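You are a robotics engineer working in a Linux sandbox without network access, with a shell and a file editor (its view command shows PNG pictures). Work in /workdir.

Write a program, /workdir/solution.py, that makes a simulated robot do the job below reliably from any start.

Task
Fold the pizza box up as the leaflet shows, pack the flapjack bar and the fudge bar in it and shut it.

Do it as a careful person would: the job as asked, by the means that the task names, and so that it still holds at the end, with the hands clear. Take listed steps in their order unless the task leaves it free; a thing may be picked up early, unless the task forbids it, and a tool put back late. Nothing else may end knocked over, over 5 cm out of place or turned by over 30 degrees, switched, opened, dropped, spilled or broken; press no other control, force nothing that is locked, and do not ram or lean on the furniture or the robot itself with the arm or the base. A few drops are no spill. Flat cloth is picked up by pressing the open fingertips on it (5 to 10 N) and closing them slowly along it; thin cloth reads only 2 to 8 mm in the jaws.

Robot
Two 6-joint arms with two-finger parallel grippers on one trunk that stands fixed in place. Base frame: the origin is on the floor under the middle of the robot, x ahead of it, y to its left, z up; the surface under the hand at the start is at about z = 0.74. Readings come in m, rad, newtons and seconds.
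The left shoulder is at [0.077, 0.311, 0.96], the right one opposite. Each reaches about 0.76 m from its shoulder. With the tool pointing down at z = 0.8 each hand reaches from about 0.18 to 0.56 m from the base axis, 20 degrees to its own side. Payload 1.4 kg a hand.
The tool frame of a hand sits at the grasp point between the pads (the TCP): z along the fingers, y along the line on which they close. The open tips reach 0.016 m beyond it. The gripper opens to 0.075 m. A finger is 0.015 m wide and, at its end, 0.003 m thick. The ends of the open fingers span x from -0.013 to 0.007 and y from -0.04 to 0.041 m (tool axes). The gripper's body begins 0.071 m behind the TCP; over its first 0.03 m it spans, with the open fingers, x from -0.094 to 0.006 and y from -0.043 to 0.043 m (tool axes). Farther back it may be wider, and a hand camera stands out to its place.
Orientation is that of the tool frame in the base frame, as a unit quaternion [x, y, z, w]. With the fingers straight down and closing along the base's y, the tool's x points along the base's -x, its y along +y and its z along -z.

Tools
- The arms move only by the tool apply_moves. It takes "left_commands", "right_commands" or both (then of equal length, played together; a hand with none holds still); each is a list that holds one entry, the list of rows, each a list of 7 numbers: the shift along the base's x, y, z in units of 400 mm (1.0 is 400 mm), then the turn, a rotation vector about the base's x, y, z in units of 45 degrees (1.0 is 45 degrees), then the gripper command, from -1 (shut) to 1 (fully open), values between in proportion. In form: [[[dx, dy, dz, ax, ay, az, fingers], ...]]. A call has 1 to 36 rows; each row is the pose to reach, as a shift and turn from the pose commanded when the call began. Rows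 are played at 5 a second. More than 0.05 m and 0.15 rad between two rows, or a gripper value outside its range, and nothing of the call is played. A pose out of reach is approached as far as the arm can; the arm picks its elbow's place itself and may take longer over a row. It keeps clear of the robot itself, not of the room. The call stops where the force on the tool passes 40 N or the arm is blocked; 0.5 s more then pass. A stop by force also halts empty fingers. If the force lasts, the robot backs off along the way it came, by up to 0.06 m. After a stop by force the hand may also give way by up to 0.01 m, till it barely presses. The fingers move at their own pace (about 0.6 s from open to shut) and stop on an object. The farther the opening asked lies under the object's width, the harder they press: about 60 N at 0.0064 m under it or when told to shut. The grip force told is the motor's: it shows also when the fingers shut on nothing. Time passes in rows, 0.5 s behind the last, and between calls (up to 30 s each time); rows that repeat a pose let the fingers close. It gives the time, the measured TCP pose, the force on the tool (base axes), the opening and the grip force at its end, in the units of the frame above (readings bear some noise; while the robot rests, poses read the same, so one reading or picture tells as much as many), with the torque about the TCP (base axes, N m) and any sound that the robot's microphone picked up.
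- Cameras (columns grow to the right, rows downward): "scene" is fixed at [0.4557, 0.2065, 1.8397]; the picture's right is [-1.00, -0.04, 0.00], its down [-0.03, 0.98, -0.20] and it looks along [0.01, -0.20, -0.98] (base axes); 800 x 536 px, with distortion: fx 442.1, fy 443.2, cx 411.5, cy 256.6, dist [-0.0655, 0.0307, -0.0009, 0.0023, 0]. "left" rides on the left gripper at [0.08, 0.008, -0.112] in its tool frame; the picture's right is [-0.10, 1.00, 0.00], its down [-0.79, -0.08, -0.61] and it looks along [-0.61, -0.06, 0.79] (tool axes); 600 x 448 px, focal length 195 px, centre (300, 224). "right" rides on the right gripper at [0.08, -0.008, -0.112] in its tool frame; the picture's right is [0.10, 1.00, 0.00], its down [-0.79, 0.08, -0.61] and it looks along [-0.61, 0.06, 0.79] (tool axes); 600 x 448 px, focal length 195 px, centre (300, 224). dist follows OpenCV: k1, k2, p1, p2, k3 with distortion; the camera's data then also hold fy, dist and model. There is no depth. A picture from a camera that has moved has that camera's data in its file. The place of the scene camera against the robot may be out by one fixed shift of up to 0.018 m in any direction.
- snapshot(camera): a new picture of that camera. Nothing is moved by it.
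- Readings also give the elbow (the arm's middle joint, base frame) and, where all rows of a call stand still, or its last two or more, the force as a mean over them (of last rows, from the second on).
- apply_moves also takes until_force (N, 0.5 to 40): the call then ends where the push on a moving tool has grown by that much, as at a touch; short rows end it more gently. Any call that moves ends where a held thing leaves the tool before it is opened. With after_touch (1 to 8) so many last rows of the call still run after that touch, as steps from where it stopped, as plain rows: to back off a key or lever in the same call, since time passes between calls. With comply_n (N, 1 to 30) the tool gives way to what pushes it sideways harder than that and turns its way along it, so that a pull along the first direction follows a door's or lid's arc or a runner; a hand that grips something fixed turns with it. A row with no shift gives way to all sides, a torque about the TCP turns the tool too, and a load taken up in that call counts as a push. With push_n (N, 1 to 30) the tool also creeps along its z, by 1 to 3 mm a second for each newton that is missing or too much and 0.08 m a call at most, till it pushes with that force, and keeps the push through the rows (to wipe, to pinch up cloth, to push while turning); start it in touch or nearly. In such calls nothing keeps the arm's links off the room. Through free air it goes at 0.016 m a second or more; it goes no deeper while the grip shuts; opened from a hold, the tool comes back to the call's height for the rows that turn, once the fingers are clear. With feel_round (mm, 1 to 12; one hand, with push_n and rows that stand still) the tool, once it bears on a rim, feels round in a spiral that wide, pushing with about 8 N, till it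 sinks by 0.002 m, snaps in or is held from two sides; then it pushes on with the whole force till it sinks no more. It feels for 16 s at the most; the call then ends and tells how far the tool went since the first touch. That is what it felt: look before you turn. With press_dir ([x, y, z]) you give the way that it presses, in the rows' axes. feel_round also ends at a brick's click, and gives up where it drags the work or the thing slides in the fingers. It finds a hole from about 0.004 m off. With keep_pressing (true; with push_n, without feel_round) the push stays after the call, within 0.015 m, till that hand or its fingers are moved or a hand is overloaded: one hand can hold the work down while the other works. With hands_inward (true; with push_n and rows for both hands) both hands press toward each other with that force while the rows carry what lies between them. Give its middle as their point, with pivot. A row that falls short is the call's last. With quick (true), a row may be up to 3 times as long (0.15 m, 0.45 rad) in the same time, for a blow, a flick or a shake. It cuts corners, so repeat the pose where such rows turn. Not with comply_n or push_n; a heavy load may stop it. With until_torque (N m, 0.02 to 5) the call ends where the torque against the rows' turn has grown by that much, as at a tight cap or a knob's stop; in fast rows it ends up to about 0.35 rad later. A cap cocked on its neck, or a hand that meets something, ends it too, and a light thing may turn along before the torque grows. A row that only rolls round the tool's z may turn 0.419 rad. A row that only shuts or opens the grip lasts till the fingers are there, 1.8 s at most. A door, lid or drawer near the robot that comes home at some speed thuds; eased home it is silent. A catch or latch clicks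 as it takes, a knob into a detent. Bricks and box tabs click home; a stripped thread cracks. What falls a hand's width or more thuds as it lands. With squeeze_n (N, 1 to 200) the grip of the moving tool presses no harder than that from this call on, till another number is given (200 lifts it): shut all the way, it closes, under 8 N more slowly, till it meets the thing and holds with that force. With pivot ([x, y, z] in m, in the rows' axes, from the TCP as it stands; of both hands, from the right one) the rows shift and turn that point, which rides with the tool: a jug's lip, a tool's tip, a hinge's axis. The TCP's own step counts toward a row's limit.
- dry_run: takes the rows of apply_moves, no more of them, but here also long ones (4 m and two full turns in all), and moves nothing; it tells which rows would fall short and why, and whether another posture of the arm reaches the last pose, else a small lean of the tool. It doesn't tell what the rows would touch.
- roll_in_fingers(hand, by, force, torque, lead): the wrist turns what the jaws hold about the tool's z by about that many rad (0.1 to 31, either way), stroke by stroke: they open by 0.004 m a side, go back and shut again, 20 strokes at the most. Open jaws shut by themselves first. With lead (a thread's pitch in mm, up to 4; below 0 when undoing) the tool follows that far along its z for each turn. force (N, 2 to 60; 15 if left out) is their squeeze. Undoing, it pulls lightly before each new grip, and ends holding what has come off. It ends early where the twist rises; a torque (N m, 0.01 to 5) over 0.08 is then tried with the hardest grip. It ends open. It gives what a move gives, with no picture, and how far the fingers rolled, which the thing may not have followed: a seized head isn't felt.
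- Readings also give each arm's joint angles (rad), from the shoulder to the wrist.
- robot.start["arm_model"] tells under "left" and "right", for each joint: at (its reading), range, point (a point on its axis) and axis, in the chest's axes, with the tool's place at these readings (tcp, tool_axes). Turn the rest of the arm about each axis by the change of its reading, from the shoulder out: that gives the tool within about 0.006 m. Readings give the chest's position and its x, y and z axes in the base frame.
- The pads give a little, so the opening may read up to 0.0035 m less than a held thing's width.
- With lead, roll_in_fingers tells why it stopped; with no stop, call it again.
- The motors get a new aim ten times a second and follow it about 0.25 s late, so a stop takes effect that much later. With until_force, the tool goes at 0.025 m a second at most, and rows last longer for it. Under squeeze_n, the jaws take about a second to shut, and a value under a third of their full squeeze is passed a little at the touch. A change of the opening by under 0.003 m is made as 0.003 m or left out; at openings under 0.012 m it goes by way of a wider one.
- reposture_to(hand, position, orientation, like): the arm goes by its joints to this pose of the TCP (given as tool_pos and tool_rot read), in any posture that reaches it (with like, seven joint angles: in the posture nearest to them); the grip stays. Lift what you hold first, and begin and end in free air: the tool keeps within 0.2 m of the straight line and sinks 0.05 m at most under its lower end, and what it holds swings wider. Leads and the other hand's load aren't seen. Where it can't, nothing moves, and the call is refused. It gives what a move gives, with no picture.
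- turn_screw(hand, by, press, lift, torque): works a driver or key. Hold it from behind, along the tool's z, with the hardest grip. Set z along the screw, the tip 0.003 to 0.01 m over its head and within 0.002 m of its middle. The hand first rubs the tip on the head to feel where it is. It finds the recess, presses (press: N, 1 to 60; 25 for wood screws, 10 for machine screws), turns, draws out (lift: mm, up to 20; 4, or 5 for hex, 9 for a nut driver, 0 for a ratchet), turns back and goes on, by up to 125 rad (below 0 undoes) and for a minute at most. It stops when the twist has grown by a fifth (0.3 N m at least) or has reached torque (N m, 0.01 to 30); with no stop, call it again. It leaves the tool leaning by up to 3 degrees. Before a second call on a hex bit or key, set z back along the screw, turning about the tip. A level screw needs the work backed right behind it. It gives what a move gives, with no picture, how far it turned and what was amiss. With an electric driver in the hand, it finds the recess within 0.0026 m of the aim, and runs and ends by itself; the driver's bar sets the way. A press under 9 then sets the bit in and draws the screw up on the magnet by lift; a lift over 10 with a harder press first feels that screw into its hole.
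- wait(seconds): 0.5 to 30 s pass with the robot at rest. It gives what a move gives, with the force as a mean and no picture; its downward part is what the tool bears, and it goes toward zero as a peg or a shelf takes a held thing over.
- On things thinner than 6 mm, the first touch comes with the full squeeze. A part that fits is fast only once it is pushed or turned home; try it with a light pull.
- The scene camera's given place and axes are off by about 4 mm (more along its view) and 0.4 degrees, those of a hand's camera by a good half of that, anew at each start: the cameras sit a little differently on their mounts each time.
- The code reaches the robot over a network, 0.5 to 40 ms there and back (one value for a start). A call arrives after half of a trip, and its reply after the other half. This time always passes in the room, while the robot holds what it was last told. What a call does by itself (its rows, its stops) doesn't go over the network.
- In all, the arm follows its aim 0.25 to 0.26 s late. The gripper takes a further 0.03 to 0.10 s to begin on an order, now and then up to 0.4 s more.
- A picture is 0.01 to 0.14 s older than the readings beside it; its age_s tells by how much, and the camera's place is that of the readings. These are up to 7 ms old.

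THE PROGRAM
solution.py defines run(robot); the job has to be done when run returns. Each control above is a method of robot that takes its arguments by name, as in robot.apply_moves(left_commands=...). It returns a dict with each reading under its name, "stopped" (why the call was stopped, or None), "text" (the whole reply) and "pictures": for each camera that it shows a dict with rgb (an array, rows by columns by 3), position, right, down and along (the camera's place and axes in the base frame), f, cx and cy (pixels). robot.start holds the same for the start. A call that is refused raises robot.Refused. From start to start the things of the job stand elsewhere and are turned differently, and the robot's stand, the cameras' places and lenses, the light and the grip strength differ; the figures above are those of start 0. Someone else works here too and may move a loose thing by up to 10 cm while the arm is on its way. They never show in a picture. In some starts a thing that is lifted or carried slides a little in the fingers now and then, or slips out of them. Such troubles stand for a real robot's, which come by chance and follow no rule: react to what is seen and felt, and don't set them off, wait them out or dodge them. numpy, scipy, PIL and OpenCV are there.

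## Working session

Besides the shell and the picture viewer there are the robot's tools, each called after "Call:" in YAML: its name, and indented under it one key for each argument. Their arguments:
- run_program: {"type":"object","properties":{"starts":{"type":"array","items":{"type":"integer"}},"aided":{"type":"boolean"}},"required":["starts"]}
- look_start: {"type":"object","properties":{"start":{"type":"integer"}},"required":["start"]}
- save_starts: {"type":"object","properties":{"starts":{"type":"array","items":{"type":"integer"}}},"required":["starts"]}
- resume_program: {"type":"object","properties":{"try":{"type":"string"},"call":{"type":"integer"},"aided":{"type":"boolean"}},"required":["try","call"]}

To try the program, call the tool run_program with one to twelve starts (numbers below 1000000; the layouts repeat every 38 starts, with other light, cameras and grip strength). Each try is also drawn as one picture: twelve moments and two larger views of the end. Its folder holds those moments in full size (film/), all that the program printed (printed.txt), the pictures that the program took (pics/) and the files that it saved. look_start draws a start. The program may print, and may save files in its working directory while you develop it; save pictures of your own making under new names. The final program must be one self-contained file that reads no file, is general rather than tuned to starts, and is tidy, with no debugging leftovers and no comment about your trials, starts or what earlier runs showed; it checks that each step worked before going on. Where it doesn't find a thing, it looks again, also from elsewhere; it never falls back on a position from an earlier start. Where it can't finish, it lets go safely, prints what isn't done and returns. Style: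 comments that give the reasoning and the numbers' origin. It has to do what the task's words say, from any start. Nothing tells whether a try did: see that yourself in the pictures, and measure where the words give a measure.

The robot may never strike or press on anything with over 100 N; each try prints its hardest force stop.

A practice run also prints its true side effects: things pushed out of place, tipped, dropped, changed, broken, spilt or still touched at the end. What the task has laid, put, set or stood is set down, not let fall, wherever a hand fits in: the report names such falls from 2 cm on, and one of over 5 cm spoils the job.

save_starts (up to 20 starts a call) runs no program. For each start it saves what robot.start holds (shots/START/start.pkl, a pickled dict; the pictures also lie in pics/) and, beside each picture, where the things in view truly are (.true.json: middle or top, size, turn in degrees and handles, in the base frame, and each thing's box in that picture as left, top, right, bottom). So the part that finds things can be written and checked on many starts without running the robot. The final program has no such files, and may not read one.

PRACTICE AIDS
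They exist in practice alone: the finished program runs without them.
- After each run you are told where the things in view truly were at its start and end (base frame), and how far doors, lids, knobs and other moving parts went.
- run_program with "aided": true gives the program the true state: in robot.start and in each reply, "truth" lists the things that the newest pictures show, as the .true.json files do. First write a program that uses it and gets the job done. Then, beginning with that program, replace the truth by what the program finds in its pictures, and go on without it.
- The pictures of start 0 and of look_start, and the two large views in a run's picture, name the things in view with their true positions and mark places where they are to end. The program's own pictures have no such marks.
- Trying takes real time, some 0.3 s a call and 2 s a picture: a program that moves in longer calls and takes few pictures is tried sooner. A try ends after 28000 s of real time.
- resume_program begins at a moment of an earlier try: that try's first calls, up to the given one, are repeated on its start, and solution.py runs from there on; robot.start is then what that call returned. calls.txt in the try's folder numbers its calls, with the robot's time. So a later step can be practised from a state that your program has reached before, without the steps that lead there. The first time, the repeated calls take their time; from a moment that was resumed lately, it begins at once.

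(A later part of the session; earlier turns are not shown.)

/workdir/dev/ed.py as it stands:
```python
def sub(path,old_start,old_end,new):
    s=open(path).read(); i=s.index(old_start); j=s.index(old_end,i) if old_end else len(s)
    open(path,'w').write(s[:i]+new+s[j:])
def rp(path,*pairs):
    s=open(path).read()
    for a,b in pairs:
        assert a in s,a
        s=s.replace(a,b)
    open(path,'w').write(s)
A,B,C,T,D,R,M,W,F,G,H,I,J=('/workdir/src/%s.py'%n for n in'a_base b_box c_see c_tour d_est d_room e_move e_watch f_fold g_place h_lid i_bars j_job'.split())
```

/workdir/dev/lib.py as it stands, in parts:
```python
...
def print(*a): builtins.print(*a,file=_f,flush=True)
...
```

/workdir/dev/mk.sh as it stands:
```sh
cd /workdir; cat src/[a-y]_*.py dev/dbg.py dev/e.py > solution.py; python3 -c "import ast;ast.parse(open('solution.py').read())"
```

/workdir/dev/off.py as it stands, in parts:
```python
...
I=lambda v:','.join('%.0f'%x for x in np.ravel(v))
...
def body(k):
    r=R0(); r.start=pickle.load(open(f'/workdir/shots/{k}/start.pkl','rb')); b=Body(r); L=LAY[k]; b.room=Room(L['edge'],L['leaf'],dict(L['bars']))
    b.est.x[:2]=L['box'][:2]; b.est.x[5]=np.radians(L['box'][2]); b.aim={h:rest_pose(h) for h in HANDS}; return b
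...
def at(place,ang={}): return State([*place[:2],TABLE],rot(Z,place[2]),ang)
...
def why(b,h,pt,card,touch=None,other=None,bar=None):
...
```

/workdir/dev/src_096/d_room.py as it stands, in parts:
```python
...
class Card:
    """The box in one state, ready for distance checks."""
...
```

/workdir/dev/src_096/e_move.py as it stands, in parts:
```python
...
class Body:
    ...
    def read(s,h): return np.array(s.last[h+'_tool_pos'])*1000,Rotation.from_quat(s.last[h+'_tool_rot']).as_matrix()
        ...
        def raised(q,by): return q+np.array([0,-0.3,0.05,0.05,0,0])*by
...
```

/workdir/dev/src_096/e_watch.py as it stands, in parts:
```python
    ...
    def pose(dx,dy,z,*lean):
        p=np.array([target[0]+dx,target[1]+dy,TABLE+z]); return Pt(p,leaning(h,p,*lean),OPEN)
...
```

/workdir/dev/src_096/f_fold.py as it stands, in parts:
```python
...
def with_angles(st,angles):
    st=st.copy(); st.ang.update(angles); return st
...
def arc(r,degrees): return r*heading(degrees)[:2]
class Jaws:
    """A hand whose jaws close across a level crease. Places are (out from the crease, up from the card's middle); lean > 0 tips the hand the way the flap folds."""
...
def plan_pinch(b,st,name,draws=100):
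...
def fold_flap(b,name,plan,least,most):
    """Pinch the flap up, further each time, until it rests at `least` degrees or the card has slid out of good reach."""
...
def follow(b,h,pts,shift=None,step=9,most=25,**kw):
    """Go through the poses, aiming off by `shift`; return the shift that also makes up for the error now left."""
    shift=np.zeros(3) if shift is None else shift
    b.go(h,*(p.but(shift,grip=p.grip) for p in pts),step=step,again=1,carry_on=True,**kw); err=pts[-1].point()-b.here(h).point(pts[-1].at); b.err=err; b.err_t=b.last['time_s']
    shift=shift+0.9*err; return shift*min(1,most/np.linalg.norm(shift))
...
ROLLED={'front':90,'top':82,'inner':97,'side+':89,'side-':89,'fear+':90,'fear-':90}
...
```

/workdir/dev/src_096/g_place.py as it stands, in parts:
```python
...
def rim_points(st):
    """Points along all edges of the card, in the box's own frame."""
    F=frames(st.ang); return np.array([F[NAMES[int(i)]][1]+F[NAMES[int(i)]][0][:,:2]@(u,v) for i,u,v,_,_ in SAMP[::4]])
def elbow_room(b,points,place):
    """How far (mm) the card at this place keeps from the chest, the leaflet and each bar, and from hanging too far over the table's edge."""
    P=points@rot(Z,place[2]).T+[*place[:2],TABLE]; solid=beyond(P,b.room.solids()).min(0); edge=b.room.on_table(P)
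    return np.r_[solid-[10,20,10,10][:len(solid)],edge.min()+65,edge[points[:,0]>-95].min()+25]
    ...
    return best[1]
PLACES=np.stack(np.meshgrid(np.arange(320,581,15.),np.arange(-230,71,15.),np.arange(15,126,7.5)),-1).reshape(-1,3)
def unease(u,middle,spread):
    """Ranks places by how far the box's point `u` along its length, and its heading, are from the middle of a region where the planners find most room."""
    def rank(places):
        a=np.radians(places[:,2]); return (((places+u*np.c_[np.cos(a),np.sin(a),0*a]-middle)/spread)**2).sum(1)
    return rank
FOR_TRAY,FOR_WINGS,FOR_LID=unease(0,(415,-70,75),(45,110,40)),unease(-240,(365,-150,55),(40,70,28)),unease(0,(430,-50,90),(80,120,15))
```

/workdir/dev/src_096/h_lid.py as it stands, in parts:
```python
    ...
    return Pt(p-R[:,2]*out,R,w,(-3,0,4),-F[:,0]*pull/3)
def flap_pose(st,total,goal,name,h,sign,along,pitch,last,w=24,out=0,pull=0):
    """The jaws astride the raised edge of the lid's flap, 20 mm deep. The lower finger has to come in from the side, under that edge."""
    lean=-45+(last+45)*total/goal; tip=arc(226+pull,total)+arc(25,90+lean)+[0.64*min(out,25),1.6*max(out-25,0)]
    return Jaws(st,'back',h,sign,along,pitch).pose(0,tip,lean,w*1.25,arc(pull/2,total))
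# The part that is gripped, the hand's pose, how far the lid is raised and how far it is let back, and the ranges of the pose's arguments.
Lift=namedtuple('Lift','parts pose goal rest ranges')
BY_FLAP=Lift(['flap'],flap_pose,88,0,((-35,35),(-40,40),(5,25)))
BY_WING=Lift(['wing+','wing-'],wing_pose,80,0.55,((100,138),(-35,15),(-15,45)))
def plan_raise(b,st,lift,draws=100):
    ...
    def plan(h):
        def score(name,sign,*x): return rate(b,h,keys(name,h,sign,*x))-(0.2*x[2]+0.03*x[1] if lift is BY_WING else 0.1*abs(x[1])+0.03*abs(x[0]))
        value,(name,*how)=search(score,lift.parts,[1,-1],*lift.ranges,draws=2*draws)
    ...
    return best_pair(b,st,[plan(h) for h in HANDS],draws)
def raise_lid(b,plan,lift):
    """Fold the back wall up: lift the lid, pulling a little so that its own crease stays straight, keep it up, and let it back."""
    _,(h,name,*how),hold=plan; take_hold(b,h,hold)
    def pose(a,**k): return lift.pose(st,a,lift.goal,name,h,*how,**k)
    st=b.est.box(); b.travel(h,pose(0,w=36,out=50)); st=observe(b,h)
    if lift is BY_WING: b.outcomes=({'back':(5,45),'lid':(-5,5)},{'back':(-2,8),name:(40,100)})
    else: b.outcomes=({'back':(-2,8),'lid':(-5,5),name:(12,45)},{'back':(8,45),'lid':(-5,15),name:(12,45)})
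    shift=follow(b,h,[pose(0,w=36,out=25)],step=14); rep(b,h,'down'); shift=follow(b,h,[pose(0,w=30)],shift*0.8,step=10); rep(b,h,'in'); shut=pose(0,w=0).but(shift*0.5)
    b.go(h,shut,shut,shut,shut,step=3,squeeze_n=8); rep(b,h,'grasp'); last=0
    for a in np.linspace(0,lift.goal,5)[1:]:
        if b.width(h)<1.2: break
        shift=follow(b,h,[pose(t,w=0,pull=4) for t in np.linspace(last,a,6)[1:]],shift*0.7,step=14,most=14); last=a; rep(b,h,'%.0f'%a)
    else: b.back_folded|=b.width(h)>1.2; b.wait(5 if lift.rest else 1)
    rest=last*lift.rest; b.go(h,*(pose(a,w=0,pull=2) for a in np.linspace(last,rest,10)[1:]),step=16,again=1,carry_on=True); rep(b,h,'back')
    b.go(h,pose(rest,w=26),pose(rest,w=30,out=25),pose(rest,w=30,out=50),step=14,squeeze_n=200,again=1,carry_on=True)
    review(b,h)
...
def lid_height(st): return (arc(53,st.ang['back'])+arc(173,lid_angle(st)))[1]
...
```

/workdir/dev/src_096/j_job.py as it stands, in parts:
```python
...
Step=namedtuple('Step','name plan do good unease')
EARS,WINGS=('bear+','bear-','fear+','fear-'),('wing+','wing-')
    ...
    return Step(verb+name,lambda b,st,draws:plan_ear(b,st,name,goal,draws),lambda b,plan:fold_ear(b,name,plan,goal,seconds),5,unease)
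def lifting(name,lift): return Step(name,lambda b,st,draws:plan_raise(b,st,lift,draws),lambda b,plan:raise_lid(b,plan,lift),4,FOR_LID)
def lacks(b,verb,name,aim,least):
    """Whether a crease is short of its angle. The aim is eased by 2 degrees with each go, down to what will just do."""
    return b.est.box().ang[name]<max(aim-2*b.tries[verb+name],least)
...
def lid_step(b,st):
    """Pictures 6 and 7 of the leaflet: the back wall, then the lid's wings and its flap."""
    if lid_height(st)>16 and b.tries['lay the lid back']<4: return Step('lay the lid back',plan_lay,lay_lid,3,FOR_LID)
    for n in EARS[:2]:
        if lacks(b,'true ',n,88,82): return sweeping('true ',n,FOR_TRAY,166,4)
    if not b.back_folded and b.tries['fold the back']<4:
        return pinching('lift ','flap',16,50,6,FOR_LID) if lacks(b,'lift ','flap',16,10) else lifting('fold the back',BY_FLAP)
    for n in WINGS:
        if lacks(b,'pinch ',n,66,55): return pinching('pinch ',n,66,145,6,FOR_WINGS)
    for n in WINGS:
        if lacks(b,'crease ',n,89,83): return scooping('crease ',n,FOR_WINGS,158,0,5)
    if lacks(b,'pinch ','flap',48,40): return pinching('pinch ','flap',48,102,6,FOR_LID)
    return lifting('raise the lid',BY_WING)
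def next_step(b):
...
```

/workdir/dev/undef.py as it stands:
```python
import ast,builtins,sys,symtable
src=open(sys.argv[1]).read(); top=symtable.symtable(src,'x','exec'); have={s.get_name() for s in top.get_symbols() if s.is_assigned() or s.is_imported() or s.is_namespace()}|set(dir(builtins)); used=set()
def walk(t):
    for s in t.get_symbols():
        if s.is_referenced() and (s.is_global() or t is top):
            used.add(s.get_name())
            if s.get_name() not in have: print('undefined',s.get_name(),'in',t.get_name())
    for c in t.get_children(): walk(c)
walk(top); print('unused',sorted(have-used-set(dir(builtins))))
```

```bash
cd /workdir && python3 - <<'EOF'
exec(open('/workdir/dev/ed.py').read())
rp(R,("[162,390,29]","[162,420,29]"))
rp(H,("return [(pose(0,w=36,out=50),cards[0],()),*((pose(k,w=10)","return [(pose(0,w=36,out=50),cards[0],()),(pose(0,w=36,out=25),cards[0],(name,'flap')),*((pose(k,w=10)"))
EOF
cat > dev/t56.py <<'EOF'
exec(open('/workdir/dev/off.py').read())
for k in map(int,sys.argv[1:]):
    b=body(k); b.room.bars={}; ang={**ROLLED,'bear+':90,'bear-':90,'flap':22}; pts=rim_points(at((0,0,0),ang))
    print('layout',k,'leaf',I(b.room.leaflet),'edge',I(b.room.edge))
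    for yaw in(60,75,90,105):
        row=[]
        for y in(-110,-50,10,70):
            cell=[]
            for x in(340,390,440,490):
                if elbow_room(b,pts,(x,y,yaw)).min()<0: cell.append('  .'); continue
                st=at((x,y,yaw),ang); cell.append('%3.0f'%max(min(plan_raise(b,st,BY_FLAP,40)[0],plan_pinch(b,st,'flap',50)[0]),-20))
            row.append(''.join(cell))
        print(yaw,' |'.join(row),flush=True)
EOF
(python3 dev/t56.py 13 22 9 10 1 > dev/m1.log &  python3 dev/t56.py 0 3 17 29 34 > dev/m2.log; wait); cat dev/m1.log dev/m2.log
```

```text
layout 13 leaf 441,-335,-42 edge -45,120
60  -6  .  .  . |-16-18  .  . |-17-16-16  . |  .-19-17-15
75   .  .  .  . |-16  .  .  . |-16-16  .  . |  .-16-16  .
90   .  .  .  . |  .  .  .  . |  .  .  .  . |  .-19  .  .
105   .  .  .  . |  .  .  .  . |  .  .  .  . |  .  .  .  .
layout 22 leaf 431,-361,-48 edge -44,122
60  -6  .  .  . |-16-15  .  . |-18-17-15-16 |  .-20-17-15
75   .  .  .  . |-17  .  .  . |-17-17  .  . |  .-16-16  .
90   .  .  .  . |  .  .  .  . |-18  .  .  . |  . -7  .  .
105   .  .  .  . |  .  .  .  . |  .  .  .  . |  .  .  .  .
layout 9 leaf 647,-292,-53 edge -45,172
60 -17-17-16  . |-16-16-17-16 |  .-17-16-17 |  .  .-16-15
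75  12 12  .  . |-16  7 11  . |  . -4  9  9 |  .  .  .-18
90  12  .  .  . | 12 12  .  . |  .  . 10  . |  .  .  .  8
105   .  .  .  . |  6  .  .  . |  .  .  .  . |  .  .  .-20
layout 10 leaf 530,-327,-34 edge -46,130
60  -6-18-16  . |-16-16-16-17 |-18-16-16-18 |  .-19-17-16
75  10 12  .  . |-12  5  .  . |-17-17  8  . |  .  .-17-19
90   .  .  .  . | 11  .  .  . |  . 10  .  . |  .  .  9  .
105   .  .  .  . |  .  .  .  . |  0  .  .  . |  .  .  .  .
layout 1 leaf 721,-183,2 edge 0,222
60   .  .-16  3 |  .  .-18-16 |  .  .-16-16 |  .  .-16-16
75   . 12 12 11 |  .  3 11 10 |  . -6 -1  8 |  .-16-18-18
90  12 12 11 11 | 12 12 12 11 | 12 11 11 10 | 10 11 10  9
105  11 10  8-20 | 11 11 10  8 | 11 12 11 10 | 11 11 10  9
layout 0 leaf 523,-356,-50 edge -46,168
60  -7-16-16  . |-16-16-17-16 |  .-17-16-16 |  .  .-16-16
75  -2  .  .  . |-16-16  .  . |  .-16 -3  2 |  .  .  .-16
90   .  .  .  . | -8  .  .  . |  .  .-14  . |  .  .  . -1
105   .  .  .  . |  .  .  .  . |  .-17  .  . |  .  .  .  .
layout 3 leaf 649,-363,-38 edge -45,226
60  -9-15-16  0 |  .-16-17-16 |  .  .  .-16 |  .  .  .  .
75   . 11 11 11 |  .  . 10 10 |  .  .  .  2 |  .  .  .  .
90   . 12 11  . |  .  . 11 10 |  .  .  . 10 |  .  .  .  .
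105   .  7  .  . |  .  . -7  . |  .  .  . -9 |  .  .  .  .
layout 17 leaf 716,-248,-14 edge 0,278
60   .  .  .  3 |  .  .  .-17 |  .  .  .-15 |  .  .  .-16
75   .  . 11 11 |  .  . 11 11 |  .  .  6  8 |  .  .-17-19
90   . 12 12 11 |  . 12 12 10 |  . 11 11  9 |  . 11 10  9
105   . 10  8  . |  . 11 10  . |  . 11 11 10 |  . 11 10  9
layout 29 leaf 475,-395,-42 edge -45,172
60  -7-16-16  . |-16-15-17-15 |  .-17-16-16 |  .  .-17-16
75   5  .  .  . |-12 -2  .  . |  .-15  6  . |  .  .  .-16
90   .  .  .  . | -3  .  .  . |  .  .  .  . |  .  .  .  .
105   .  .  .  . |  .  .  .  . |  .  .  .  . |  .  .  .  .
layout 34 leaf 509,-348,-42 edge -45,122
60 -15-17-16  . |-16-17-17-16 |-17-16-15-17 |  .-18-18-15
75   4  .  .  . |-10 -6  .  . |-17-16  4  . |  .-19-19-15
90   .  .  .  . | -1  .  .  . | 10  9  .  . |  . 10 10  .
105   .  .  .  . |  .  .  .  . |-17  .  .  . |  .-14  .  .
```

```bash
cd /workdir && cat > dev/t57.py <<'EOF'
exec(open('/workdir/dev/off.py').read())
b=body(int(sys.argv[1])); b.room.bars={}; ang={**ROLLED,'bear+':90,'bear-':90,'flap':22}; lift=BY_FLAP; pts=rim_points(at((0,0,0),ang))
for place in eval(sys.argv[2]):
    st=at(place,ang); v,(h,name,*how),hold=plan_raise(b,st,lift,100); stages=np.array([0,0.5,1,lift.rest])*lift.goal; cards=[Card(with_angles(st,raised(a))) for a in stages]
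    pose=lambda k,**kw:lift.pose(st,stages[k],lift.goal,name,h,*how,**kw)
    keys=[(pose(0,w=36,out=50),cards[0],()),(pose(0,w=36,out=25),cards[0],(name,'flap')),*((pose(k,w=10),cards[k],(name,'flap')) for k in range(3))]
    print(place,I(elbow_room(b,pts,place)),'%.0f'%v,h,I(how),hold and I(hold),' | '.join(why(b,h,*k) for k in keys))
EOF
python3 dev/t57.py 13 "[(340,-110,60),(320,-50,82),(340,-50,68),(390,10,75),(390,10,82),(440,70,75),(440,70,82),(390,70,90),(490,70,68),(490,130,82),(440,130,90),(390,130,97)]"
```

```text
(340, -110, 60) 32,18,155,115 -8 right -1,-24,-3,5 29,30,0,2,1,3 chest:4 flap@2:21 | chest:4 table@26:13 | chest:-6 lid@2:22 | lid@2:22 elbow:34 | j4:-6 lid@2:22
(320, -50, 82) 49,-6,82,42 -11 right -1,35,-10,9 31,-0,0,9,-3,-5 leaf:10 flap@2:21 | leaf:-8 table@26:13 | chest:-8 lid@2:22 | lid@2:22 elbow:31 | j4:-2 lid@2:22
(340, -50, 68) 32,23,105,65 -16 right 1,16,-1,25 None chest:-40 j6:-15 | chest:-49 elbow:-15 | chest:-53 elbow:-24 | j6:-118 elbow:4 | j4:-61 lid@2:22
(390, 10, 75) 56,3,93,53 -16 right -1,3,-5,11 None leaf:-15 flap@2:21 | leaf:-33 table@26:13 | leaf:-26 lid@2:22 | lid@2:22 elbow:64 | j4:-51 reach:6
(390, 10, 82) 75,-17,89,49 -17 right -1,16,-18,8 None leaf:-15 flap@2:21 | leaf:-33 table@26:13 | leaf:-23 elbow:20 | lid@2:22 elbow:46 | j4:3 lid@2:22
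(440, 70, 75) 90,6,85,45 -16 right -1,-10,-4,19 None leaf:-15 flap@2:21 | leaf:-33 table@26:13 | leaf:-24 lid@2:22 | lid@2:22 j4:64 | j4:-78 reach:-24
(440, 70, 82) 117,-14,82,42 -8 right -1,30,-23,5 4,1,0,14,-1,2 elbow:3 leaf:14 | leaf:-4 elbow:0 | elbow:-4 leaf:14 | lid@2:22 elbow:51 | j4:-4 reach:18
(390, 70, 90) 107,1,45,5 -9 right -1,35,-28,12 35,10,0,8,4,1 elbow:5 leaf:14 | leaf:-4 elbow:3 | elbow:-4 leaf:14 | lid@2:22 elbow:35 | j4:13 lid@2:22
(490, 70, 68) 108,-4,126,86 -16 right -1,-20,-1,20 None leaf:-15 flap@2:21 | leaf:-33 table@26:13 | leaf:-25 lid@2:22 | lid@2:22 j4:53 | j4:-80 reach:-24
(490, 130, 82) 162,-11,75,35 -17 right -1,-2,-16,24 None leaf:-15 flap@2:21 | leaf:-33 table@26:13 | leaf:-14 lid@2:22 | lid@2:22 j4:78 | j4:-59 reach:-24
(440, 130, 90) 152,4,38,-2 -3 right -1,35,-30,5 33,0,0,8,-1,-23 elbow:5 leaf:19 | leaf:1 elbow:4 | elbow:1 lid@2:22 | lid@2:22 elbow:58 | reach:1 j4:9
(390, 130, 97) 121,22,3,-37 -1 right -1,35,-33,11 36,7,0,17,6,-4 elbow:9 leaf:21 | leaf:3 elbow:8 | elbow:3 lid@2:22 | lid@2:22 elbow:47 | lid@2:22 j4:24
```

```bash
cd /workdir && python3 - <<'EOF'
exec(open('/workdir/dev/ed.py').read())
sub(H,"def flap_pose(","# The part that is gripped",'''def flap_pose(st,total,goal,name,h,sign,along,pitch,pivot,last,w=24,out=0,pull=0):
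    """The jaws astride the raised edge of the lid's flap, 20 mm deep. The lower finger has to come in from the side, under that edge."""
    lean=-45+(last+45)*total/goal; tip=arc(226+pull,total)+arc(25,90+lean)+[0.64*min(out,25),1.6*max(out-25,0)]
    return Jaws(st,'back',h,sign,along,pitch+pivot*total/goal).pose(0,tip,lean,w*1.25,arc(pull/2,total))
''')
rp(H,("((-35,35),(-40,40),(5,25))","((-45,45),(-45,45),(-35,35),(-20,20))"),("0.1*abs(x[1])+0.03*abs(x[0])","np.abs(np.subtract(x,[0,0,0,6]))@[0.03,0.08,0.06,0.1]"))
EOF
sed -i 's/for yaw in(60,75,90,105)/for yaw in(37,45,52,60,75,90,105)/; s/for y in(-110,-50,10,70)/for y in(-230,-170,-110,-50,10,70,130)/' dev/t56.py
(python3 dev/t56.py 13 22 > dev/m1.log &  python3 dev/t56.py 0 29 > dev/m2.log; wait); cat dev/m1.log dev/m2.log
```

```text
layout 13 leaf 441,-335,-42 edge -45,120
37 -17  .  .  . |-17-19  .  . |-18-20-18-18 |-20-20-20-19 |-20-20-20-19 |  .-20-20-20 |  .  .  .-19
45 -19  .  .  . |-19 -6  .  . |-20-17-12  . |-20-18-19-19 |-20-20-19-20 |-19-20-20-19 |  .-18-20-18
52   .  .  .  . | -4  .  .  . |-18 -3  .  . |-19-19-18  . |-20-19-18-18 |  .-20-20-10 |  .  .-19 -2
60   .  .  .  . |  .  .  .  . | -1  .  .  . | -7-17  .  . |-18-19-18  . |  .-19-11 -6 |  .  .-19-19
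75   .  .  .  . |  .  .  .  . |  .  .  .  . |-10  .  .  . |-18-17  .  . |  .-19  1  . |  .  .  4  9
90   .  .  .  . |  .  .  .  . |  .  .  .  . |  .  .  .  . |  .  .  .  . |  .-10  .  . |  .  .  .  .
105   .  .  .  . |  .  .  .  . |  .  .  .  . |  .  .  .  . |  .  .  .  . |  .  .  .  . |  .  .  .  .
layout 22 leaf 431,-361,-48 edge -44,122
37 -16  .  .  . |-18-18-18  . |-19-20-19-19 |-20-20-20-20 |-20-20-20-20 |  .-20-20-20 |  .  .  .-20
45   .  .  .  . |-19 -5  .  . |-18-17-19  . |-20-18-19-18 |-20-19-20-19 |-20-20-20-19 |  .-19-19-19
52   .  .  .  . | -2  .  .  . |-19-18  .  . |-20-19-17  . |-20-19-18-18 |  .-19-18-11 |  .  .-18-19
60   .  .  .  . |  .  .  .  . | -4  .  .  . |-19-18  .  . |-18-19-18-19 |  .-20-18 -7 |  .  .-16 -1
75   .  .  .  . |  .  .  .  . |  .  .  .  . |-18  .  .  . |-19-19  .  . |  . -6  1  . |  .  .  4  9
90   .  .  .  . |  .  .  .  . |  .  .  .  . |  .  .  .  . |-19  .  .  . |  .-11  .  . |  .  .  . -7
105   .  .  .  . |  .  .  .  . |  .  .  .  . |  .  .  .  . |  .  .  .  . |  .  .  .  . |  .  .-20  .
layout 0 leaf 523,-356,-50 edge -46,168
37 -16 -1 -3  . |-19-18-18-18 |-20-19-19-19 |-20-20-20-20 |  .  .-20-20 |  .  .  .-19 |  .  .  .  .
45  -5  7  .  . |-17 -3 -4  . |-17-18-18-19 |-20-19-19-18 |  .-20-20-20 |  .  .-19-19 |  .  .  .-20
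52  -2  .  .  . |  6 -1  .  . |-17-17-18 -0 |-17-17-19-17 |  .-19-20-18 |  .  .-19-17 |  .  .  . -4
60  -0  .  .  . | 11  .  .  . | -2  0  7  . |-17-18-13 -1 |  .-18 -9 -2 |  .  .-13 -6 |  .  .  .  .
75   .  .  .  . |  .  .  .  . | -1  .  .  . |  6 -9  .  . |  .  7  7 10 |  .  .  . 10 |  .  .  .  .
90   .  .  .  . |  .  .  .  . |  .  .  .  . | -7  .  .  . |  .  . -6  . |  .  .  .  5 |  .  .  .  .
105   .  .  .  . |  .  .  .  . |  .  .  .  . |  .  .  .  . |  .-19  .  . |  .  .  .  . |  .  .  .  .
layout 29 leaf 475,-395,-42 edge -45,172
37  -2  2 -2  . |-18-18-19-18 |-18-20-19-19 |-20-20-20-20 |  .  .-20-19 |  .  .  .-20 |  .  .  .  .
45   2  7  .  . |-18-17 -5-18 |-17-18-19-17 |-20-19-19-19 |  .-20-20-20 |  .  .-20-20 |  .  .  .-20
52   2 11  .  . |  6  3 -1  . |-18-17  2-16 |-17-19-16 -6 |  .-19-18 -8 |  .  .-20-19 |  .  .  .-19
60   8  .  .  . | 11  4  .  . | -1  5  3  . |-19-19-17  4 |  .-19-19 -3 |  .  .-12-20 |  .  .  .  .
75   .  .  .  . |  .  .  .  . |  3  .  .  . |  1 -4  .  . |  .  9 10  . |  .  .  . 11 |  .  .  .  .
90   .  .  .  . |  .  .  .  . |  .  .  .  . | -4  .  .  . |  .  .  .  . |  .  .  .  . |  .  .  .  .
105   .  .  .  . |  .  .  .  . |  .  .  .  . |  .  .  .  . |  .  .  .  . |  .  .  .  . |  .  .  .  .
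```

```bash
cd /workdir && python3 - <<'EOF'
exec(open('/workdir/dev/ed.py').read())
sub(H,"def flap_pose(","# The part that is gripped",'''def flap_pose(st,total,goal,name,h,sign,along,pitch,pivot,first,last,w=24,out=0,pull=0):
    """The jaws astride the raised edge of the lid's flap, 20 mm deep. On the way in, the outer fingertip passes under that edge, close to the table."""
    lean=first+(last-first)*total/goal; J=Jaws(st,'back',h,sign,along,pitch+pivot*total/goal)
    if out: return J.pose(1,arc(226,total)+[np.interp(out,[10,25],[34,50]),np.interp(out,[25,50],[3.5,43])],lean,w*1.2)
    return J.pose(0,arc(226+pull,total)+arc(25,90+lean),lean,w*1.2,arc(pull/2,total))
''')
rp(H,("((-45,45),(-45,45),(-35,35),(-20,20))","((-40,40),(-45,45),(-35,35),(-45,-20),(-15,20))"),("np.abs(np.subtract(x,[0,0,0,6]))@[0.03,0.08,0.06,0.1]","np.abs(np.subtract(x,[0,0,0,-45,6]))@[0.03,0.08,0.06,0.15,0.1]"),
 ("shift=follow(b,h,[pose(0,w=30)],shift*0.8,step=10)","shift=follow(b,h,[pose(0,w=32,out=10),pose(0,w=30)],shift*0.8,step=8)"))
EOF
(python3 dev/t56.py 13 0 > dev/m1.log &  python3 dev/t56.py 22 1 > dev/m2.log; wait); cat dev/m1.log dev/m2.log
```

```text
layout 13 leaf 441,-335,-42 edge -45,120
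37 -16  .  .  . |-20-19  .  . |-20-20-20-19 |-20-20-20-11 |-20-20-20-20 |  .-20-20-19 |  .  .  .-19
45 -19  .  .  . |-16-16  .  . |-17-19-19  . |-20-20 -0  1 |-20-20-20-10 |-20-20-20-19 |  .-19-19-14
52   .  .  .  . | -6  .  .  . |-19-20  .  . |-18 -8 -2  . |-20-19 -1 -9 |  .-20-11-20 |  .  .-20-20
60   .  .  .  . |  .  .  .  . | -5  .  .  . |-12 -4  .  . | -4 -4  4  . |  .-20-19-11 |  .  .-20-16
75   .  .  .  . |  .  .  .  . |  .  .  .  . |-10  .  .  . |  1-10  .  . |  .-19  3  . |  .  .  3-20
90   .  .  .  . |  .  .  .  . |  .  .  .  . |  .  .  .  . |  .  .  .  . |  .  6  .  . |  .  .  .  .
105   .  .  .  . |  .  .  .  . |  .  .  .  . |  .  .  .  . |  .  .  .  . |  .  .  .  . |  .  .  .  .
layout 0 leaf 523,-356,-50 edge -46,168
37  -7 -3 -3  . |-18-19-16 -1 |-20-20-20 -7 |-20-20-20-18 |  .  .-20-20 |  .  .  .-20 |  .  .  .  .
45  -6  9  .  . |-19 -6 -4  . |-18-20  2  5 |-20-20  2  3 |  .-20-20-10 |  .  .-20-16 |  .  .  .-19
52  -3  .  .  . |  6  2  .  . |-19  2 -1  4 |-20 -1  4 -1 |  .-16  2-10 |  .  .-11-16 |  .  .  .-17
60   1  .  .  . | 11  .  .  . | -1  2  8  . |-18  3  6  6 |  .  3  3 -3 |  .  .-12 -6 |  .  .  .  .
75   .  .  .  . |  .  .  .  . | -1  .  .  . |  6  6  .  . |  .  8 10  9 |  .  .  .  9 |  .  .  .  .
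90   .  .  .  . |  .  .  .  . |  .  .  .  . |  2  .  .  . |  .  .  5  . |  .  .  .  8 |  .  .  .  .
105   .  .  .  . |  .  .  .  . |  .  .  .  . |  .  .  .  . |  .  4  .  . |  .  .  .  . |  .  .  .  .
layout 22 leaf 431,-361,-48 edge -44,122
37 -16  .  .  . |-18-19-19  . |-20-20-20-20 |-20-20-20-13 |-20-20-20-20 |  .-20-20-20 |  .  .  .-20
45   .  .  .  . |-20 -7  .  . |-17-20-16  . |-20-20 -5 -4 |-20-20 -5-10 |-20-20-20-20 |  .-20-20-20
52   .  .  .  . | -3  .  .  . |-18-17  .  . |-20-20-17  . |-20-20  1 -9 |  .-17-11-20 |  .  .-20-12
60   .  .  .  . |  .  .  .  . |-13  .  .  . |-18 -2  .  . |-19 -1 -2 -7 |  . -2-13-19 |  .  .-20-15
75   .  .  .  . |  .  .  .  . |  .  .  .  . |-20  .  .  . |  2  3  .  . |  . -7  4  . |  .  .  4  8
90   .  .  .  . |  .  .  .  . |  .  .  .  . |  .  .  .  . | -5  .  .  . |  .  8  .  . |  .  .  .  6
105   .  .  .  . |  .  .  .  . |  .  .  .  . |  .  .  .  . |  .  .  .  . |  .  .  .  . |  .  . -2  .
layout 1 leaf 721,-183,2 edge 0,222
37   .  .  . -7 |  .  .  .  2 |  .  .  . -2 |  .  .  . -1 |  .  .  .-20 |  .  .  .-20 |  .  .  .-20
45   .  .  . -6 |  .  .  .  2 |  .  .  .  4 |  .  .  . -0 |  .  .  .-20 |  .  .  .-17 |  .  .  .-20
52   .  . 10-10 |  .  .  9  9 |  .  .  6  7 |  .  .  4  5 |  .  .  2 -9 |  .  .-20-16 |  .  .-20-20
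60   .  .  4 -2 |  .  . 11 10 |  .  .  6 11 |  .  .  6  5 |  .  .-19 -2 |  .  .-18 -9 |  .  .-10-20
75   . 11  9 -6 |  . 12 12 10 |  . 12 12 11 |  . 11 12 11 |  . 10 11 11 |  .  7  9 10 |  . -4-17  8
90  10 10  7 -6 | 11 11 11 10 | 12 12 11 11 | 11 12 12 11 | 12 11 12 11 | 11 11 11 10 | 10 11 10 10
105   8  2  5-20 |  9  8  8  2 | 10 10  8  6 | 12 10 10  9 | 12 12 11  9 | 12 11 10 10 | 12 11 11  7
```

```bash
cd /workdir && python3 - <<'EOF'
exec(open('/workdir/dev/ed.py').read())
rp(H,("def raise_lid(",'''def plan_handle(b,st,draws=100):
    """A pinch that lifts the flap's edge, at a place where the lid can then be raised by it."""
    worth,how=plan_pinch(b,st,'flap',draws)
    return min(worth,plan_raise(b,with_angles(st,{'flap':22}),BY_FLAP,draws)[0]) if worth>-15 else worth,how
def raise_lid('''))
rp(G,("FOR_TRAY,FOR_WINGS,FOR_LID=unease(0,(415,-70,75),(45,110,40)),","FOR_TRAY,FOR_BACK,FOR_WINGS,FOR_LID=unease(0,(415,-70,75),(45,110,40)),unease(-340,(355,-280,78),(45,70,18)),"),("np.arange(-230,71,15.)","np.arange(-230,101,15.)"))
rp(J,("def lifting(name,lift): return Step(name,lambda b,st,draws:plan_raise(b,st,lift,draws),lambda b,plan:raise_lid(b,plan,lift),4,FOR_LID)","def lifting(name,lift,good,unease): return Step(name,lambda b,st,draws:plan_raise(b,st,lift,draws),lambda b,plan:raise_lid(b,plan,lift),good,unease)"),
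 ("lifting('raise the lid',BY_WING)","lifting('raise the lid',BY_WING,4,FOR_LID)"),
 ("    if lid_height(st)>16 and b.tries['lay the lid back']<4: return Step('lay the lid back',plan_lay,lay_lid,3,FOR_LID)","    if b.tries['lay the lid back']<(4 if lid_height(st)>16 else b.back_folded): return Step('lay the lid back',plan_lay,lay_lid,3,FOR_BACK)"))
sub(J,"    if not b.back_folded and b.tries","    for n in WINGS:\n        if lacks(b,'pinch ',n,66,55)",'''    if not b.back_folded and b.tries['lift the flap']+b.tries['fold the back']<5:
        if lacks(b,'lift the ','flap',16,10): return Step('lift the flap',plan_handle,lambda b,plan:fold_flap(b,'flap',plan,16,50),3,FOR_BACK)
        return lifting('fold the back',BY_FLAP,0,FOR_BACK)
''')
EOF
grep -n -B1 -A1 "lift flap only" runs/096_start51/out.txt runs/096_start60/out.txt | cut -c1-120; cat dev/call.py
```

```text
runs/096_start51/out.txt-224-@25 783.9
runs/096_start51/out.txt:225:lift flap only 2
runs/096_start51/out.txt-226-  places 1 best 10
--
runs/096_start60/out.txt-204-@22 720.7
runs/096_start60/out.txt:205:lift flap only -4
runs/096_start60/out.txt-206-  places 2 best 11
import sys
for a in sys.argv[1:]:
    run,n=a.split(':'); t=[float(l.split()[1]) for l in open(f'/workdir/runs/{run}/out.txt') if l.startswith('@%s '%n)][0]
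    print(a,t,[l.split()[0] for l in open(f'/workdir/runs/{run}/calls.txt') if l.split()[0].isdigit() and abs(float(l.split()[1])-t)<0.11])
```

```bash
cd /workdir && python3 dev/call.py 096_start51:25 096_start60:22; echo "def run(robot): only(robot,['096_start51','096_start60'],12,lambda b:b.tries['pinch wing+']) if robot.start['time_s']>1 else work(Body(robot))" > dev/e.py; sh dev/mk.sh; python3 dev/undef.py solution.py
```

```text
096_start51:25 783.9 ['334', '335']
096_start60:22 720.7 ['303', '304']
unused ['I1', 'box_state', 'finger', 'run']
```

Call:
resume_program:
  try: "096_start51"
  call: 335
  aided: true

```text
start 51: the program ran to its end; ended at 978 s after 75 calls; force stops 0; side effects: none; picture: runs/097_start51/film.png
truly, at the start (base frame, m): pizza box middle [0.351, -0.205, 0.741], turned 141.0 degrees; flapjack bar middle [0.459, 0.143, 0.748], turned -34.0 degrees; pizza box inside top [0.35, -0.207, 0.743], turned 141.0 degrees; fudge bar middle [0.693, 0.01, 0.748], turned -80.0 degrees; pizza box right side middle [0.263, -0.135, 0.741], turned to 0.0 degrees (shut 90.0, open 0.0); pizza box right back ear middle [0.19, -0.226, 0.741], turned to 0.0 degrees (shut 90.0, open 0.0); pizza box right front ear middle [0.337, -0.043, 0.741], turned to -0.0 degrees (shut 90.0, open 0.0); pizza box back wall middle [0.277, -0.298, 0.741], turned to -0.0 degrees (shut 90.0, open 0.0); pizza box front wall middle [0.425, -0.113, 0.741], turned to -0.0 degrees (shut 90.0, open 0.0); pizza box wall top middle [0.444, -0.09, 0.741], turned to -0.0 degrees (shut 90.0, open 0.0); pizza box left side middle [0.44, -0.276, 0.741], turned to 0.0 degrees (shut 90.0, open 0.0); pizza box inner wall middle [0.462, -0.067, 0.741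], turned to -0.0 degrees (shut 90.0, open 0.0); pizza box left back ear middle [0.366, -0.368, 0.741], turned to 0.0 degrees (shut 90.0, open 0.0); pizza box left front ear middle [0.513, -0.184, 0.741], turned to -0.0 degrees (shut 90.0, open 0.0); pizza box right lid wing middle [0.124, -0.324, 0.741], turned to 0.0 degrees (shut 90.0, open 0.0); pizza box lid middle [0.207, -0.386, 0.741], turned to 0.0 degrees (shut 90.0, open 0.0)
truly, at the end (base frame, m): pizza box middle [0.478, 0.061, 0.741], turned 152.0 degrees; flapjack bar middle [0.534, 0.235, 0.748], turned -17.0 degrees; pizza box inside top [0.477, 0.06, 0.743], turned 152.0 degrees; fudge bar middle [0.638, 0.284, 0.748], turned -38.0 degrees; pizza box lid flap middle [0.322, -0.237, 0.753], turned to 30.4 degrees (shut 90.0, open 0.0); leaflet middle [0.517, -0.389, 0.873], turned -132.0 degrees; pizza box right lid wing middle [0.292, -0.106, 0.762], turned to 75.5 degrees (shut 90.0, open 0.0); pizza box lid middle [0.371, -0.144, 0.742], turned to -0.4 degrees (shut 90.0, open 0.0); pizza box left lid wing middle [0.46, -0.194, 0.742], turned to 0.2 degrees (shut 90.0, open 0.0); pizza box right front ear middle [0.468, 0.167, 0.769], turned to 89.6 degrees (shut 90.0, open 0.0); pizza box right side middle [0.401, 0.102, 0.768], turned to 88.7 degrees (shut 90.0, open 0.0); pizza box wall top middle [0.519, 0.14, 0.795], turned to 78.9 degrees (shut 90.0, open 0.0); pizza box front wall middle [0.52, 0.143, 0.768], turned to 89.6 degrees (shut 90.0, open 0.0); pizza box inner wall middle [0.517, 0.137, 0.77], turned to 100.2 degrees (shut 90.0, open 0.0); pizza box back wall middle [0.423, -0.043, 0.742], turned to 0.3 degrees (shut 90.0, open 0.0); pizza box right back ear middle [0.386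, 0.011, 0.769], turned to 91.7 degrees (shut 90.0, open 0.0)
truly, parts that move: pizza box right side turns from 90 (shut) to 0 (open) degrees: 0 at the start, 0 to 141.4 on the way, 88.7 at the end; pizza box right back ear turns from 90 (shut) to 0 (open) degrees: 0 at the start, -13.9 to 165 on the way, 91.7 at the end; pizza box right front ear turns from 90 (shut) to 0 (open) degrees: -0 at the start, -14 to 146.3 on the way, 89.6 at the end; pizza box back wall turns from 90 (shut) to 0 (open) degrees: -0 at the start, -1 to 79.2 on the way, 0.3 at the end; pizza box front wall turns from 90 (shut) to 0 (open) degrees: -0 at the start, -0.3 to 92.5 on the way, 89.6 at the end; pizza box wall top turns from 90 (shut) to 0 (open) degrees: -0 at the start, -0 to 80.4 on the way, 78.9 at the end; pizza box left side turns from 90 (shut) to 0 (open) degrees: 0 at the start, 0 to 140.5 on the way, 88.7 at the end; pizza box inner wall turns from 90 (shut) to 0 (open) degrees: -0 at the start, -0.1 to 123.6 on the way, 100.2 at the end
The box is folded, packed and shut.
```

Call:
resume_program:
  try: "096_start60"
  call: 304
  aided: true

```text
start 60: the program ran to its end; ended at 912 s after 75 calls; force stops 1, the hardest at 40 N; side effects: none; picture: runs/098_start60/film.png
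truly, at the start (base frame, m): pizza box middle [0.326, -0.121, 0.741], turned 136.0 degrees; flapjack bar middle [0.581, -0.079, 0.748], turned 174.0 degrees; pizza box inside top [0.325, -0.122, 0.743], turned 136.0 degrees; fudge bar middle [0.506, 0.096, 0.748], turned -142.0 degrees; pizza box back wall middle [0.244, -0.206, 0.741], turned to -0.0 degrees (shut 90.0, open 0.0); pizza box left side middle [0.408, -0.2, 0.741], turned to 0.0 degrees (shut 90.0, open 0.0); pizza box left back ear middle [0.326, -0.284, 0.741], turned to 0.0 degrees (shut 90.0, open 0.0); pizza box right side middle [0.245, -0.042, 0.741], turned to 0.0 degrees (shut 90.0, open 0.0); pizza box right back ear middle [0.163, -0.127, 0.741], turned to 0.0 degrees (shut 90.0, open 0.0); pizza box lid middle [0.166, -0.287, 0.741], turned to 0.0 degrees (shut 90.0, open 0.0); pizza box front wall middle [0.408, -0.036, 0.741], turned to -0.0 degrees (shut 90.0, open 0.0); pizza box left lid wing middle [0.237, -0.361, 0.741], turned to 0.0 degrees (shut 90.0, open 0.0); pizza box left front ear middle [0.489, -0.115, 0.741], turned to -0.0 degrees (shut 90.0, open 0.0); pizza box wall top middle [0.429, -0.015, 0.741], turned to -0.0 degrees (shut 90.0, open 0.0); pizza box right front ear middle [0.327, 0.042, 0.741], turned to -0.0 degrees (shut 90.0, open 0.0); pizza box inner wall middle [0.45, 0.007, 0.741], turned to -0.0 degrees (shut 90.0, open 0.0)
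truly, at the end (base frame, m): pizza box middle [0.511, 0.027, 0.741], turned 146.0 degrees; flapjack bar middle [0.654, 0.192, 0.748], turned 176.0 degrees; pizza box inside top [0.51, 0.026, 0.743], turned 146.0 degrees; fudge bar middle [0.524, 0.266, 0.748], turned -154.0 degrees; pizza box lid flap middle [0.32, -0.251, 0.752], turned to 27.1 degrees (shut 90.0, open 0.0); leaflet middle [0.5, -0.443, 0.873], turned -140.0 degrees; pizza box lid middle [0.38, -0.163, 0.742], turned to -0.4 degrees (shut 90.0, open 0.0); pizza box right lid wing middle [0.306, -0.117, 0.762], turned to 75.8 degrees (shut 90.0, open 0.0); pizza box left lid wing middle [0.462, -0.224, 0.742], turned to 0.1 degrees (shut 90.0, open 0.0); pizza box right side middle [0.439, 0.077, 0.768], turned to 88.9 degrees (shut 90.0, open 0.0); pizza box right front ear middle [0.513, 0.133, 0.769], turned to 89.6 degrees (shut 90.0, open 0.0); pizza box back wall middle [0.444, -0.07, 0.742], turned to 0.3 degrees (shut 90.0, open 0.0); pizza box left back ear middle [0.509, -0.077, 0.769], turned to 92.3 degrees (shut 90.0, open 0.0); pizza box wall top middle [0.561, 0.1, 0.795], turned to 79.2 degrees (shut 90.0, open 0.0)
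truly, parts that move: pizza box back wall turns from 90 (shut) to 0 (open) degrees: -0 at the start, -0.9 to 80.6 on the way, 0.3 at the end; pizza box left side turns from 90 (shut) to 0 (open) degrees: 0 at the start, 0 to 139.7 on the way, 88.8 at the end; pizza box left back ear turns from 90 (shut) to 0 (open) degrees: 0 at the start, -10.4 to 168.9 on the way, 92.3 at the end; pizza box right side turns from 90 (shut) to 0 (open) degrees: 0 at the start, 0 to 140.7 on the way, 88.9 at the end; pizza box right back ear turns from 90 (shut) to 0 (open) degrees: 0 at the start, -12.5 to 162.5 on the way, 89.8 at the end; pizza box lid turns from 90 (shut) to 0 (open) degrees: 0 at the start, -1.8 to 11 on the way, -0.4 at the end; pizza box front wall turns from 90 (shut) to 0 (open) degrees: -0 at the start, -0 to 92.3 on the way, 89.6 at the end; pizza box left lid wing turns from 90 (shut) to 0 (open) degrees: 0 at the start, 0 to 0.2 on the way, 0.1 at the end
The box is folded, packed and shut.
```

```bash
cd /workdir; for d in runs/097* runs/098*; do echo == $d; cut -c1-140 $d/out.txt | grep -v '^  v[0-9]*[lr]  [0-9./]*  $'; done
```

```text
== runs/097_start51
resumed /workdir/runs/096_start51 25
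@25 784.0
lift the flap only 2
  places 1 best 9
shift 400,-85,61 -> 440,40,75 4:s,r,1,0,-9,0 side+ 1
  v1r  0.83/128 front=90 top=79 inner=100 side+=89 side-=89 fear+=90 fear-=90 bear+=92 bear-=91 B396,-84,60 
    grasp r -2,88,36 e -2,1,-1 F -2,0,1 w2/13 | 
    there r 105,112,36 e -2,1,-1 F -1,0,2 w2/13 | B434,42,74
@26 816.7
#lift the flap 9:r,-1,-31,-19  t817 cpu20
    catch r -340,-26,-3 e -4,5,-1 F -4,6,34 w50/14 | 
    d6 50,43,48 r -316,-28,0 e -6,3,4 F 1,-5,21 w40/13 | flap=48
  v4r  0.84/99 flap=20 
@27 836.3
#fold the back 8:r,f,-1,8,-8,-24,-23,5 hold 37,15,0,7,3,-1 t836 cpu24
    hold l 38,19,1 e 0,3,-1 F -1,-2,20 w0/40 | 
    down r -366,8,4 e 2,0,-1 F -1,0,1 w43/0 | 
    in r -334,9,22 e -7,1,-2 F -2,1,-3 w37/0 | flap=26
    grasp r -331,9,27 e -5,2,2 F -3,2,4 w4/9 | flap=61
    22 r -312,9,107 e 0,1,-4 F 0,1,-3 w3/6 | lid=11 flap=48
    44 r -262,10,183 e -1,2,-3 F -2,3,-2 w3/11 | back=34 flap=35
    66 r -189,9,234 e -3,1,-3 F -6,3,-7 w3/12 | back=56 flap=22
    88 r -103,6,255 e -5,-1,-1 F -9,3,-7 w3/11 | back=79 lid=9 flap=10
    back r -333,11,28 e -3,3,4 F -2,2,7 w3/11 | lid=-1 flap=62
  v7r  0.81/122 back=3 flap=30 
@28 877.8
#lay the lid back 14:r,170,-45,1,0,-84 hold 37,15,0,7,3,-1 t878 cpu26
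    laid r -263,-45,2 e -1,0,-1 F 2,1,8 w0/38 | 
@29 891.1
pinch wing+ only -3
  places 1 best 13
shift 438,33,74 -> 485,55,60 4:s,l,-1,-1,0,0 side+ 1
  v10l  0.74/171 back=0 
    grasp l -1,89,35 e 0,1,-2 F 1,-1,2 w2/14 | 
    there l 55,46,37 e 1,1,0 F 1,1,1 w2/14 | B478,60,60
@30 910.6
#pinch wing+ 12:r,1,-217,-4  t911 cpu30
    catch r -222,103,-1 e -5,1,0 F 2,1,26 w48/15 | TILT1
    d4 50,45,47 r -220,79,-1 e -2,0,3 F 5,1,19 w40/16 | wing+=49 TILT1
  v13r  0.80/119 wing+=23 ERR wing+:18~5
    d26 70,27,56 r -220,56,0 e -2,0,3 F 1,3,20 w52/3 | wing+=71 TILT1
  v15r  0.81/120 wing+=33 B479,61,62 
    d31 145,46,21 r -229,59,-2 e -12,8,2 F 2,2,14 w12/0 | wing+=136
  v16r  0.81/136 wing+=76 
== runs/098_start60
resumed /workdir/runs/096_start60 22
@22 720.7
lift the flap only -6
  places 1 best 6
shift 412,-89,54 -> 425,40,75 4:s,r,1,0,-4,0 side+ 1
  v1r  0.79/149 front=90 top=79 inner=100 side+=89 side-=89 fear+=90 fear-=90 bear+=90 bear-=92 B410,-93,53 
    grasp r -2,88,36 e -2,0,-1 F -2,-1,1 w3/16 | 
    there r 79,147,36 e -2,0,-2 F -6,-1,2 w3/15 | B424,39,75
@23 753.6
#lift the flap 7:r,-1,-17,-15  t754 cpu21
    catch r -340,-14,-4 e -3,5,-2 F -7,4,30 w48/8 | 
    d4 50,45,47 r -314,-16,-2 e 0,3,3 F -2,-4,20 w41/13 | flap=49
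  v4r  0.94/125 flap=20 
@24 774.1
#fold the back 8:r,f,-1,27,0,-20,-24,0 hold 27,5,0,10,-1,-10 t774 cpu24
    hold l 27,11,2 e -3,6,-1 F -2,1,20 w0/45 | 
    down r -369,26,5 e -1,0,0 F -1,0,1 w43/0 | 
    in r -331,28,23 e -3,1,-1 F -3,2,-2 w37/0 | flap=34
    grasp r -327,27,27 e -1,1,3 F -2,1,0 w3/8 | flap=66
    22 r -310,32,111 e 3,6,-1 F 1,1,-3 w3/9 | lid=11 flap=46
    44 r -262,32,182 e 0,5,-3 F 1,1,-6 w3/8 | back=35 flap=31
    66 r -190,30,232 e -2,4,-4 F -3,4,-7 w3/9 | back=58 lid=9 flap=18
    88 r -105,30,253 e -5,3,-3 F -8,4,-9 w3/9 | back=80 flap=5
    back r -330,25,26 e 0,-2,2 F -1,-1,7 w3/10 | lid=-1 flap=63
  v7r  0.87/139 back=4 flap=27 
@25 814.8
#lay the lid back 14:r,170,-45,1,0,-84 hold 27,5,0,10,-1,-10 t815 cpu27
    laid r -264,-45,1 e -2,0,-1 F 2,-2,8 w0/43 | 
@26 828.7
pinch wing+ only -8
  places 5 best 9
shift 426,34,75 -> 515,25,52 4:s,l,-1,4,0,0 side+ 1
  v10l  0.77/152 back=0 
    grasp l 4,88,34 e 0,0,-3 F 1,0,1 w3/14 | 
    there l 53,-6,34 e 3,4,-3 F 1,4,1 w3/14 | B509,27,52
@27 851.1
#pinch wing+ 10:r,1,-208,-6  t851 cpu32
    catch r -213,103,-3 e -5,2,-2 F 2,2,25 w49/16 | TILT2
    d5 50,44,48 r -211,77,-3 e -3,0,1 F 4,4,20 w41/16 | wing+=48 TILT2
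  v13r  0.82/125 wing+=22 ERR wing+:17~4
    d25 70,29,57 r -212,59,-4 e -4,2,-1 F 5,0,17 w41/4 | wing+=59 TILT1
  v15r  0.84/138 wing+=33 B512,27,55 
    d30 145,46,20 r -212,57,-2 e -4,5,2 F 7,-2,14 w18/0 | wing+=132
  v16r  0.93/148 wing+=76 
```

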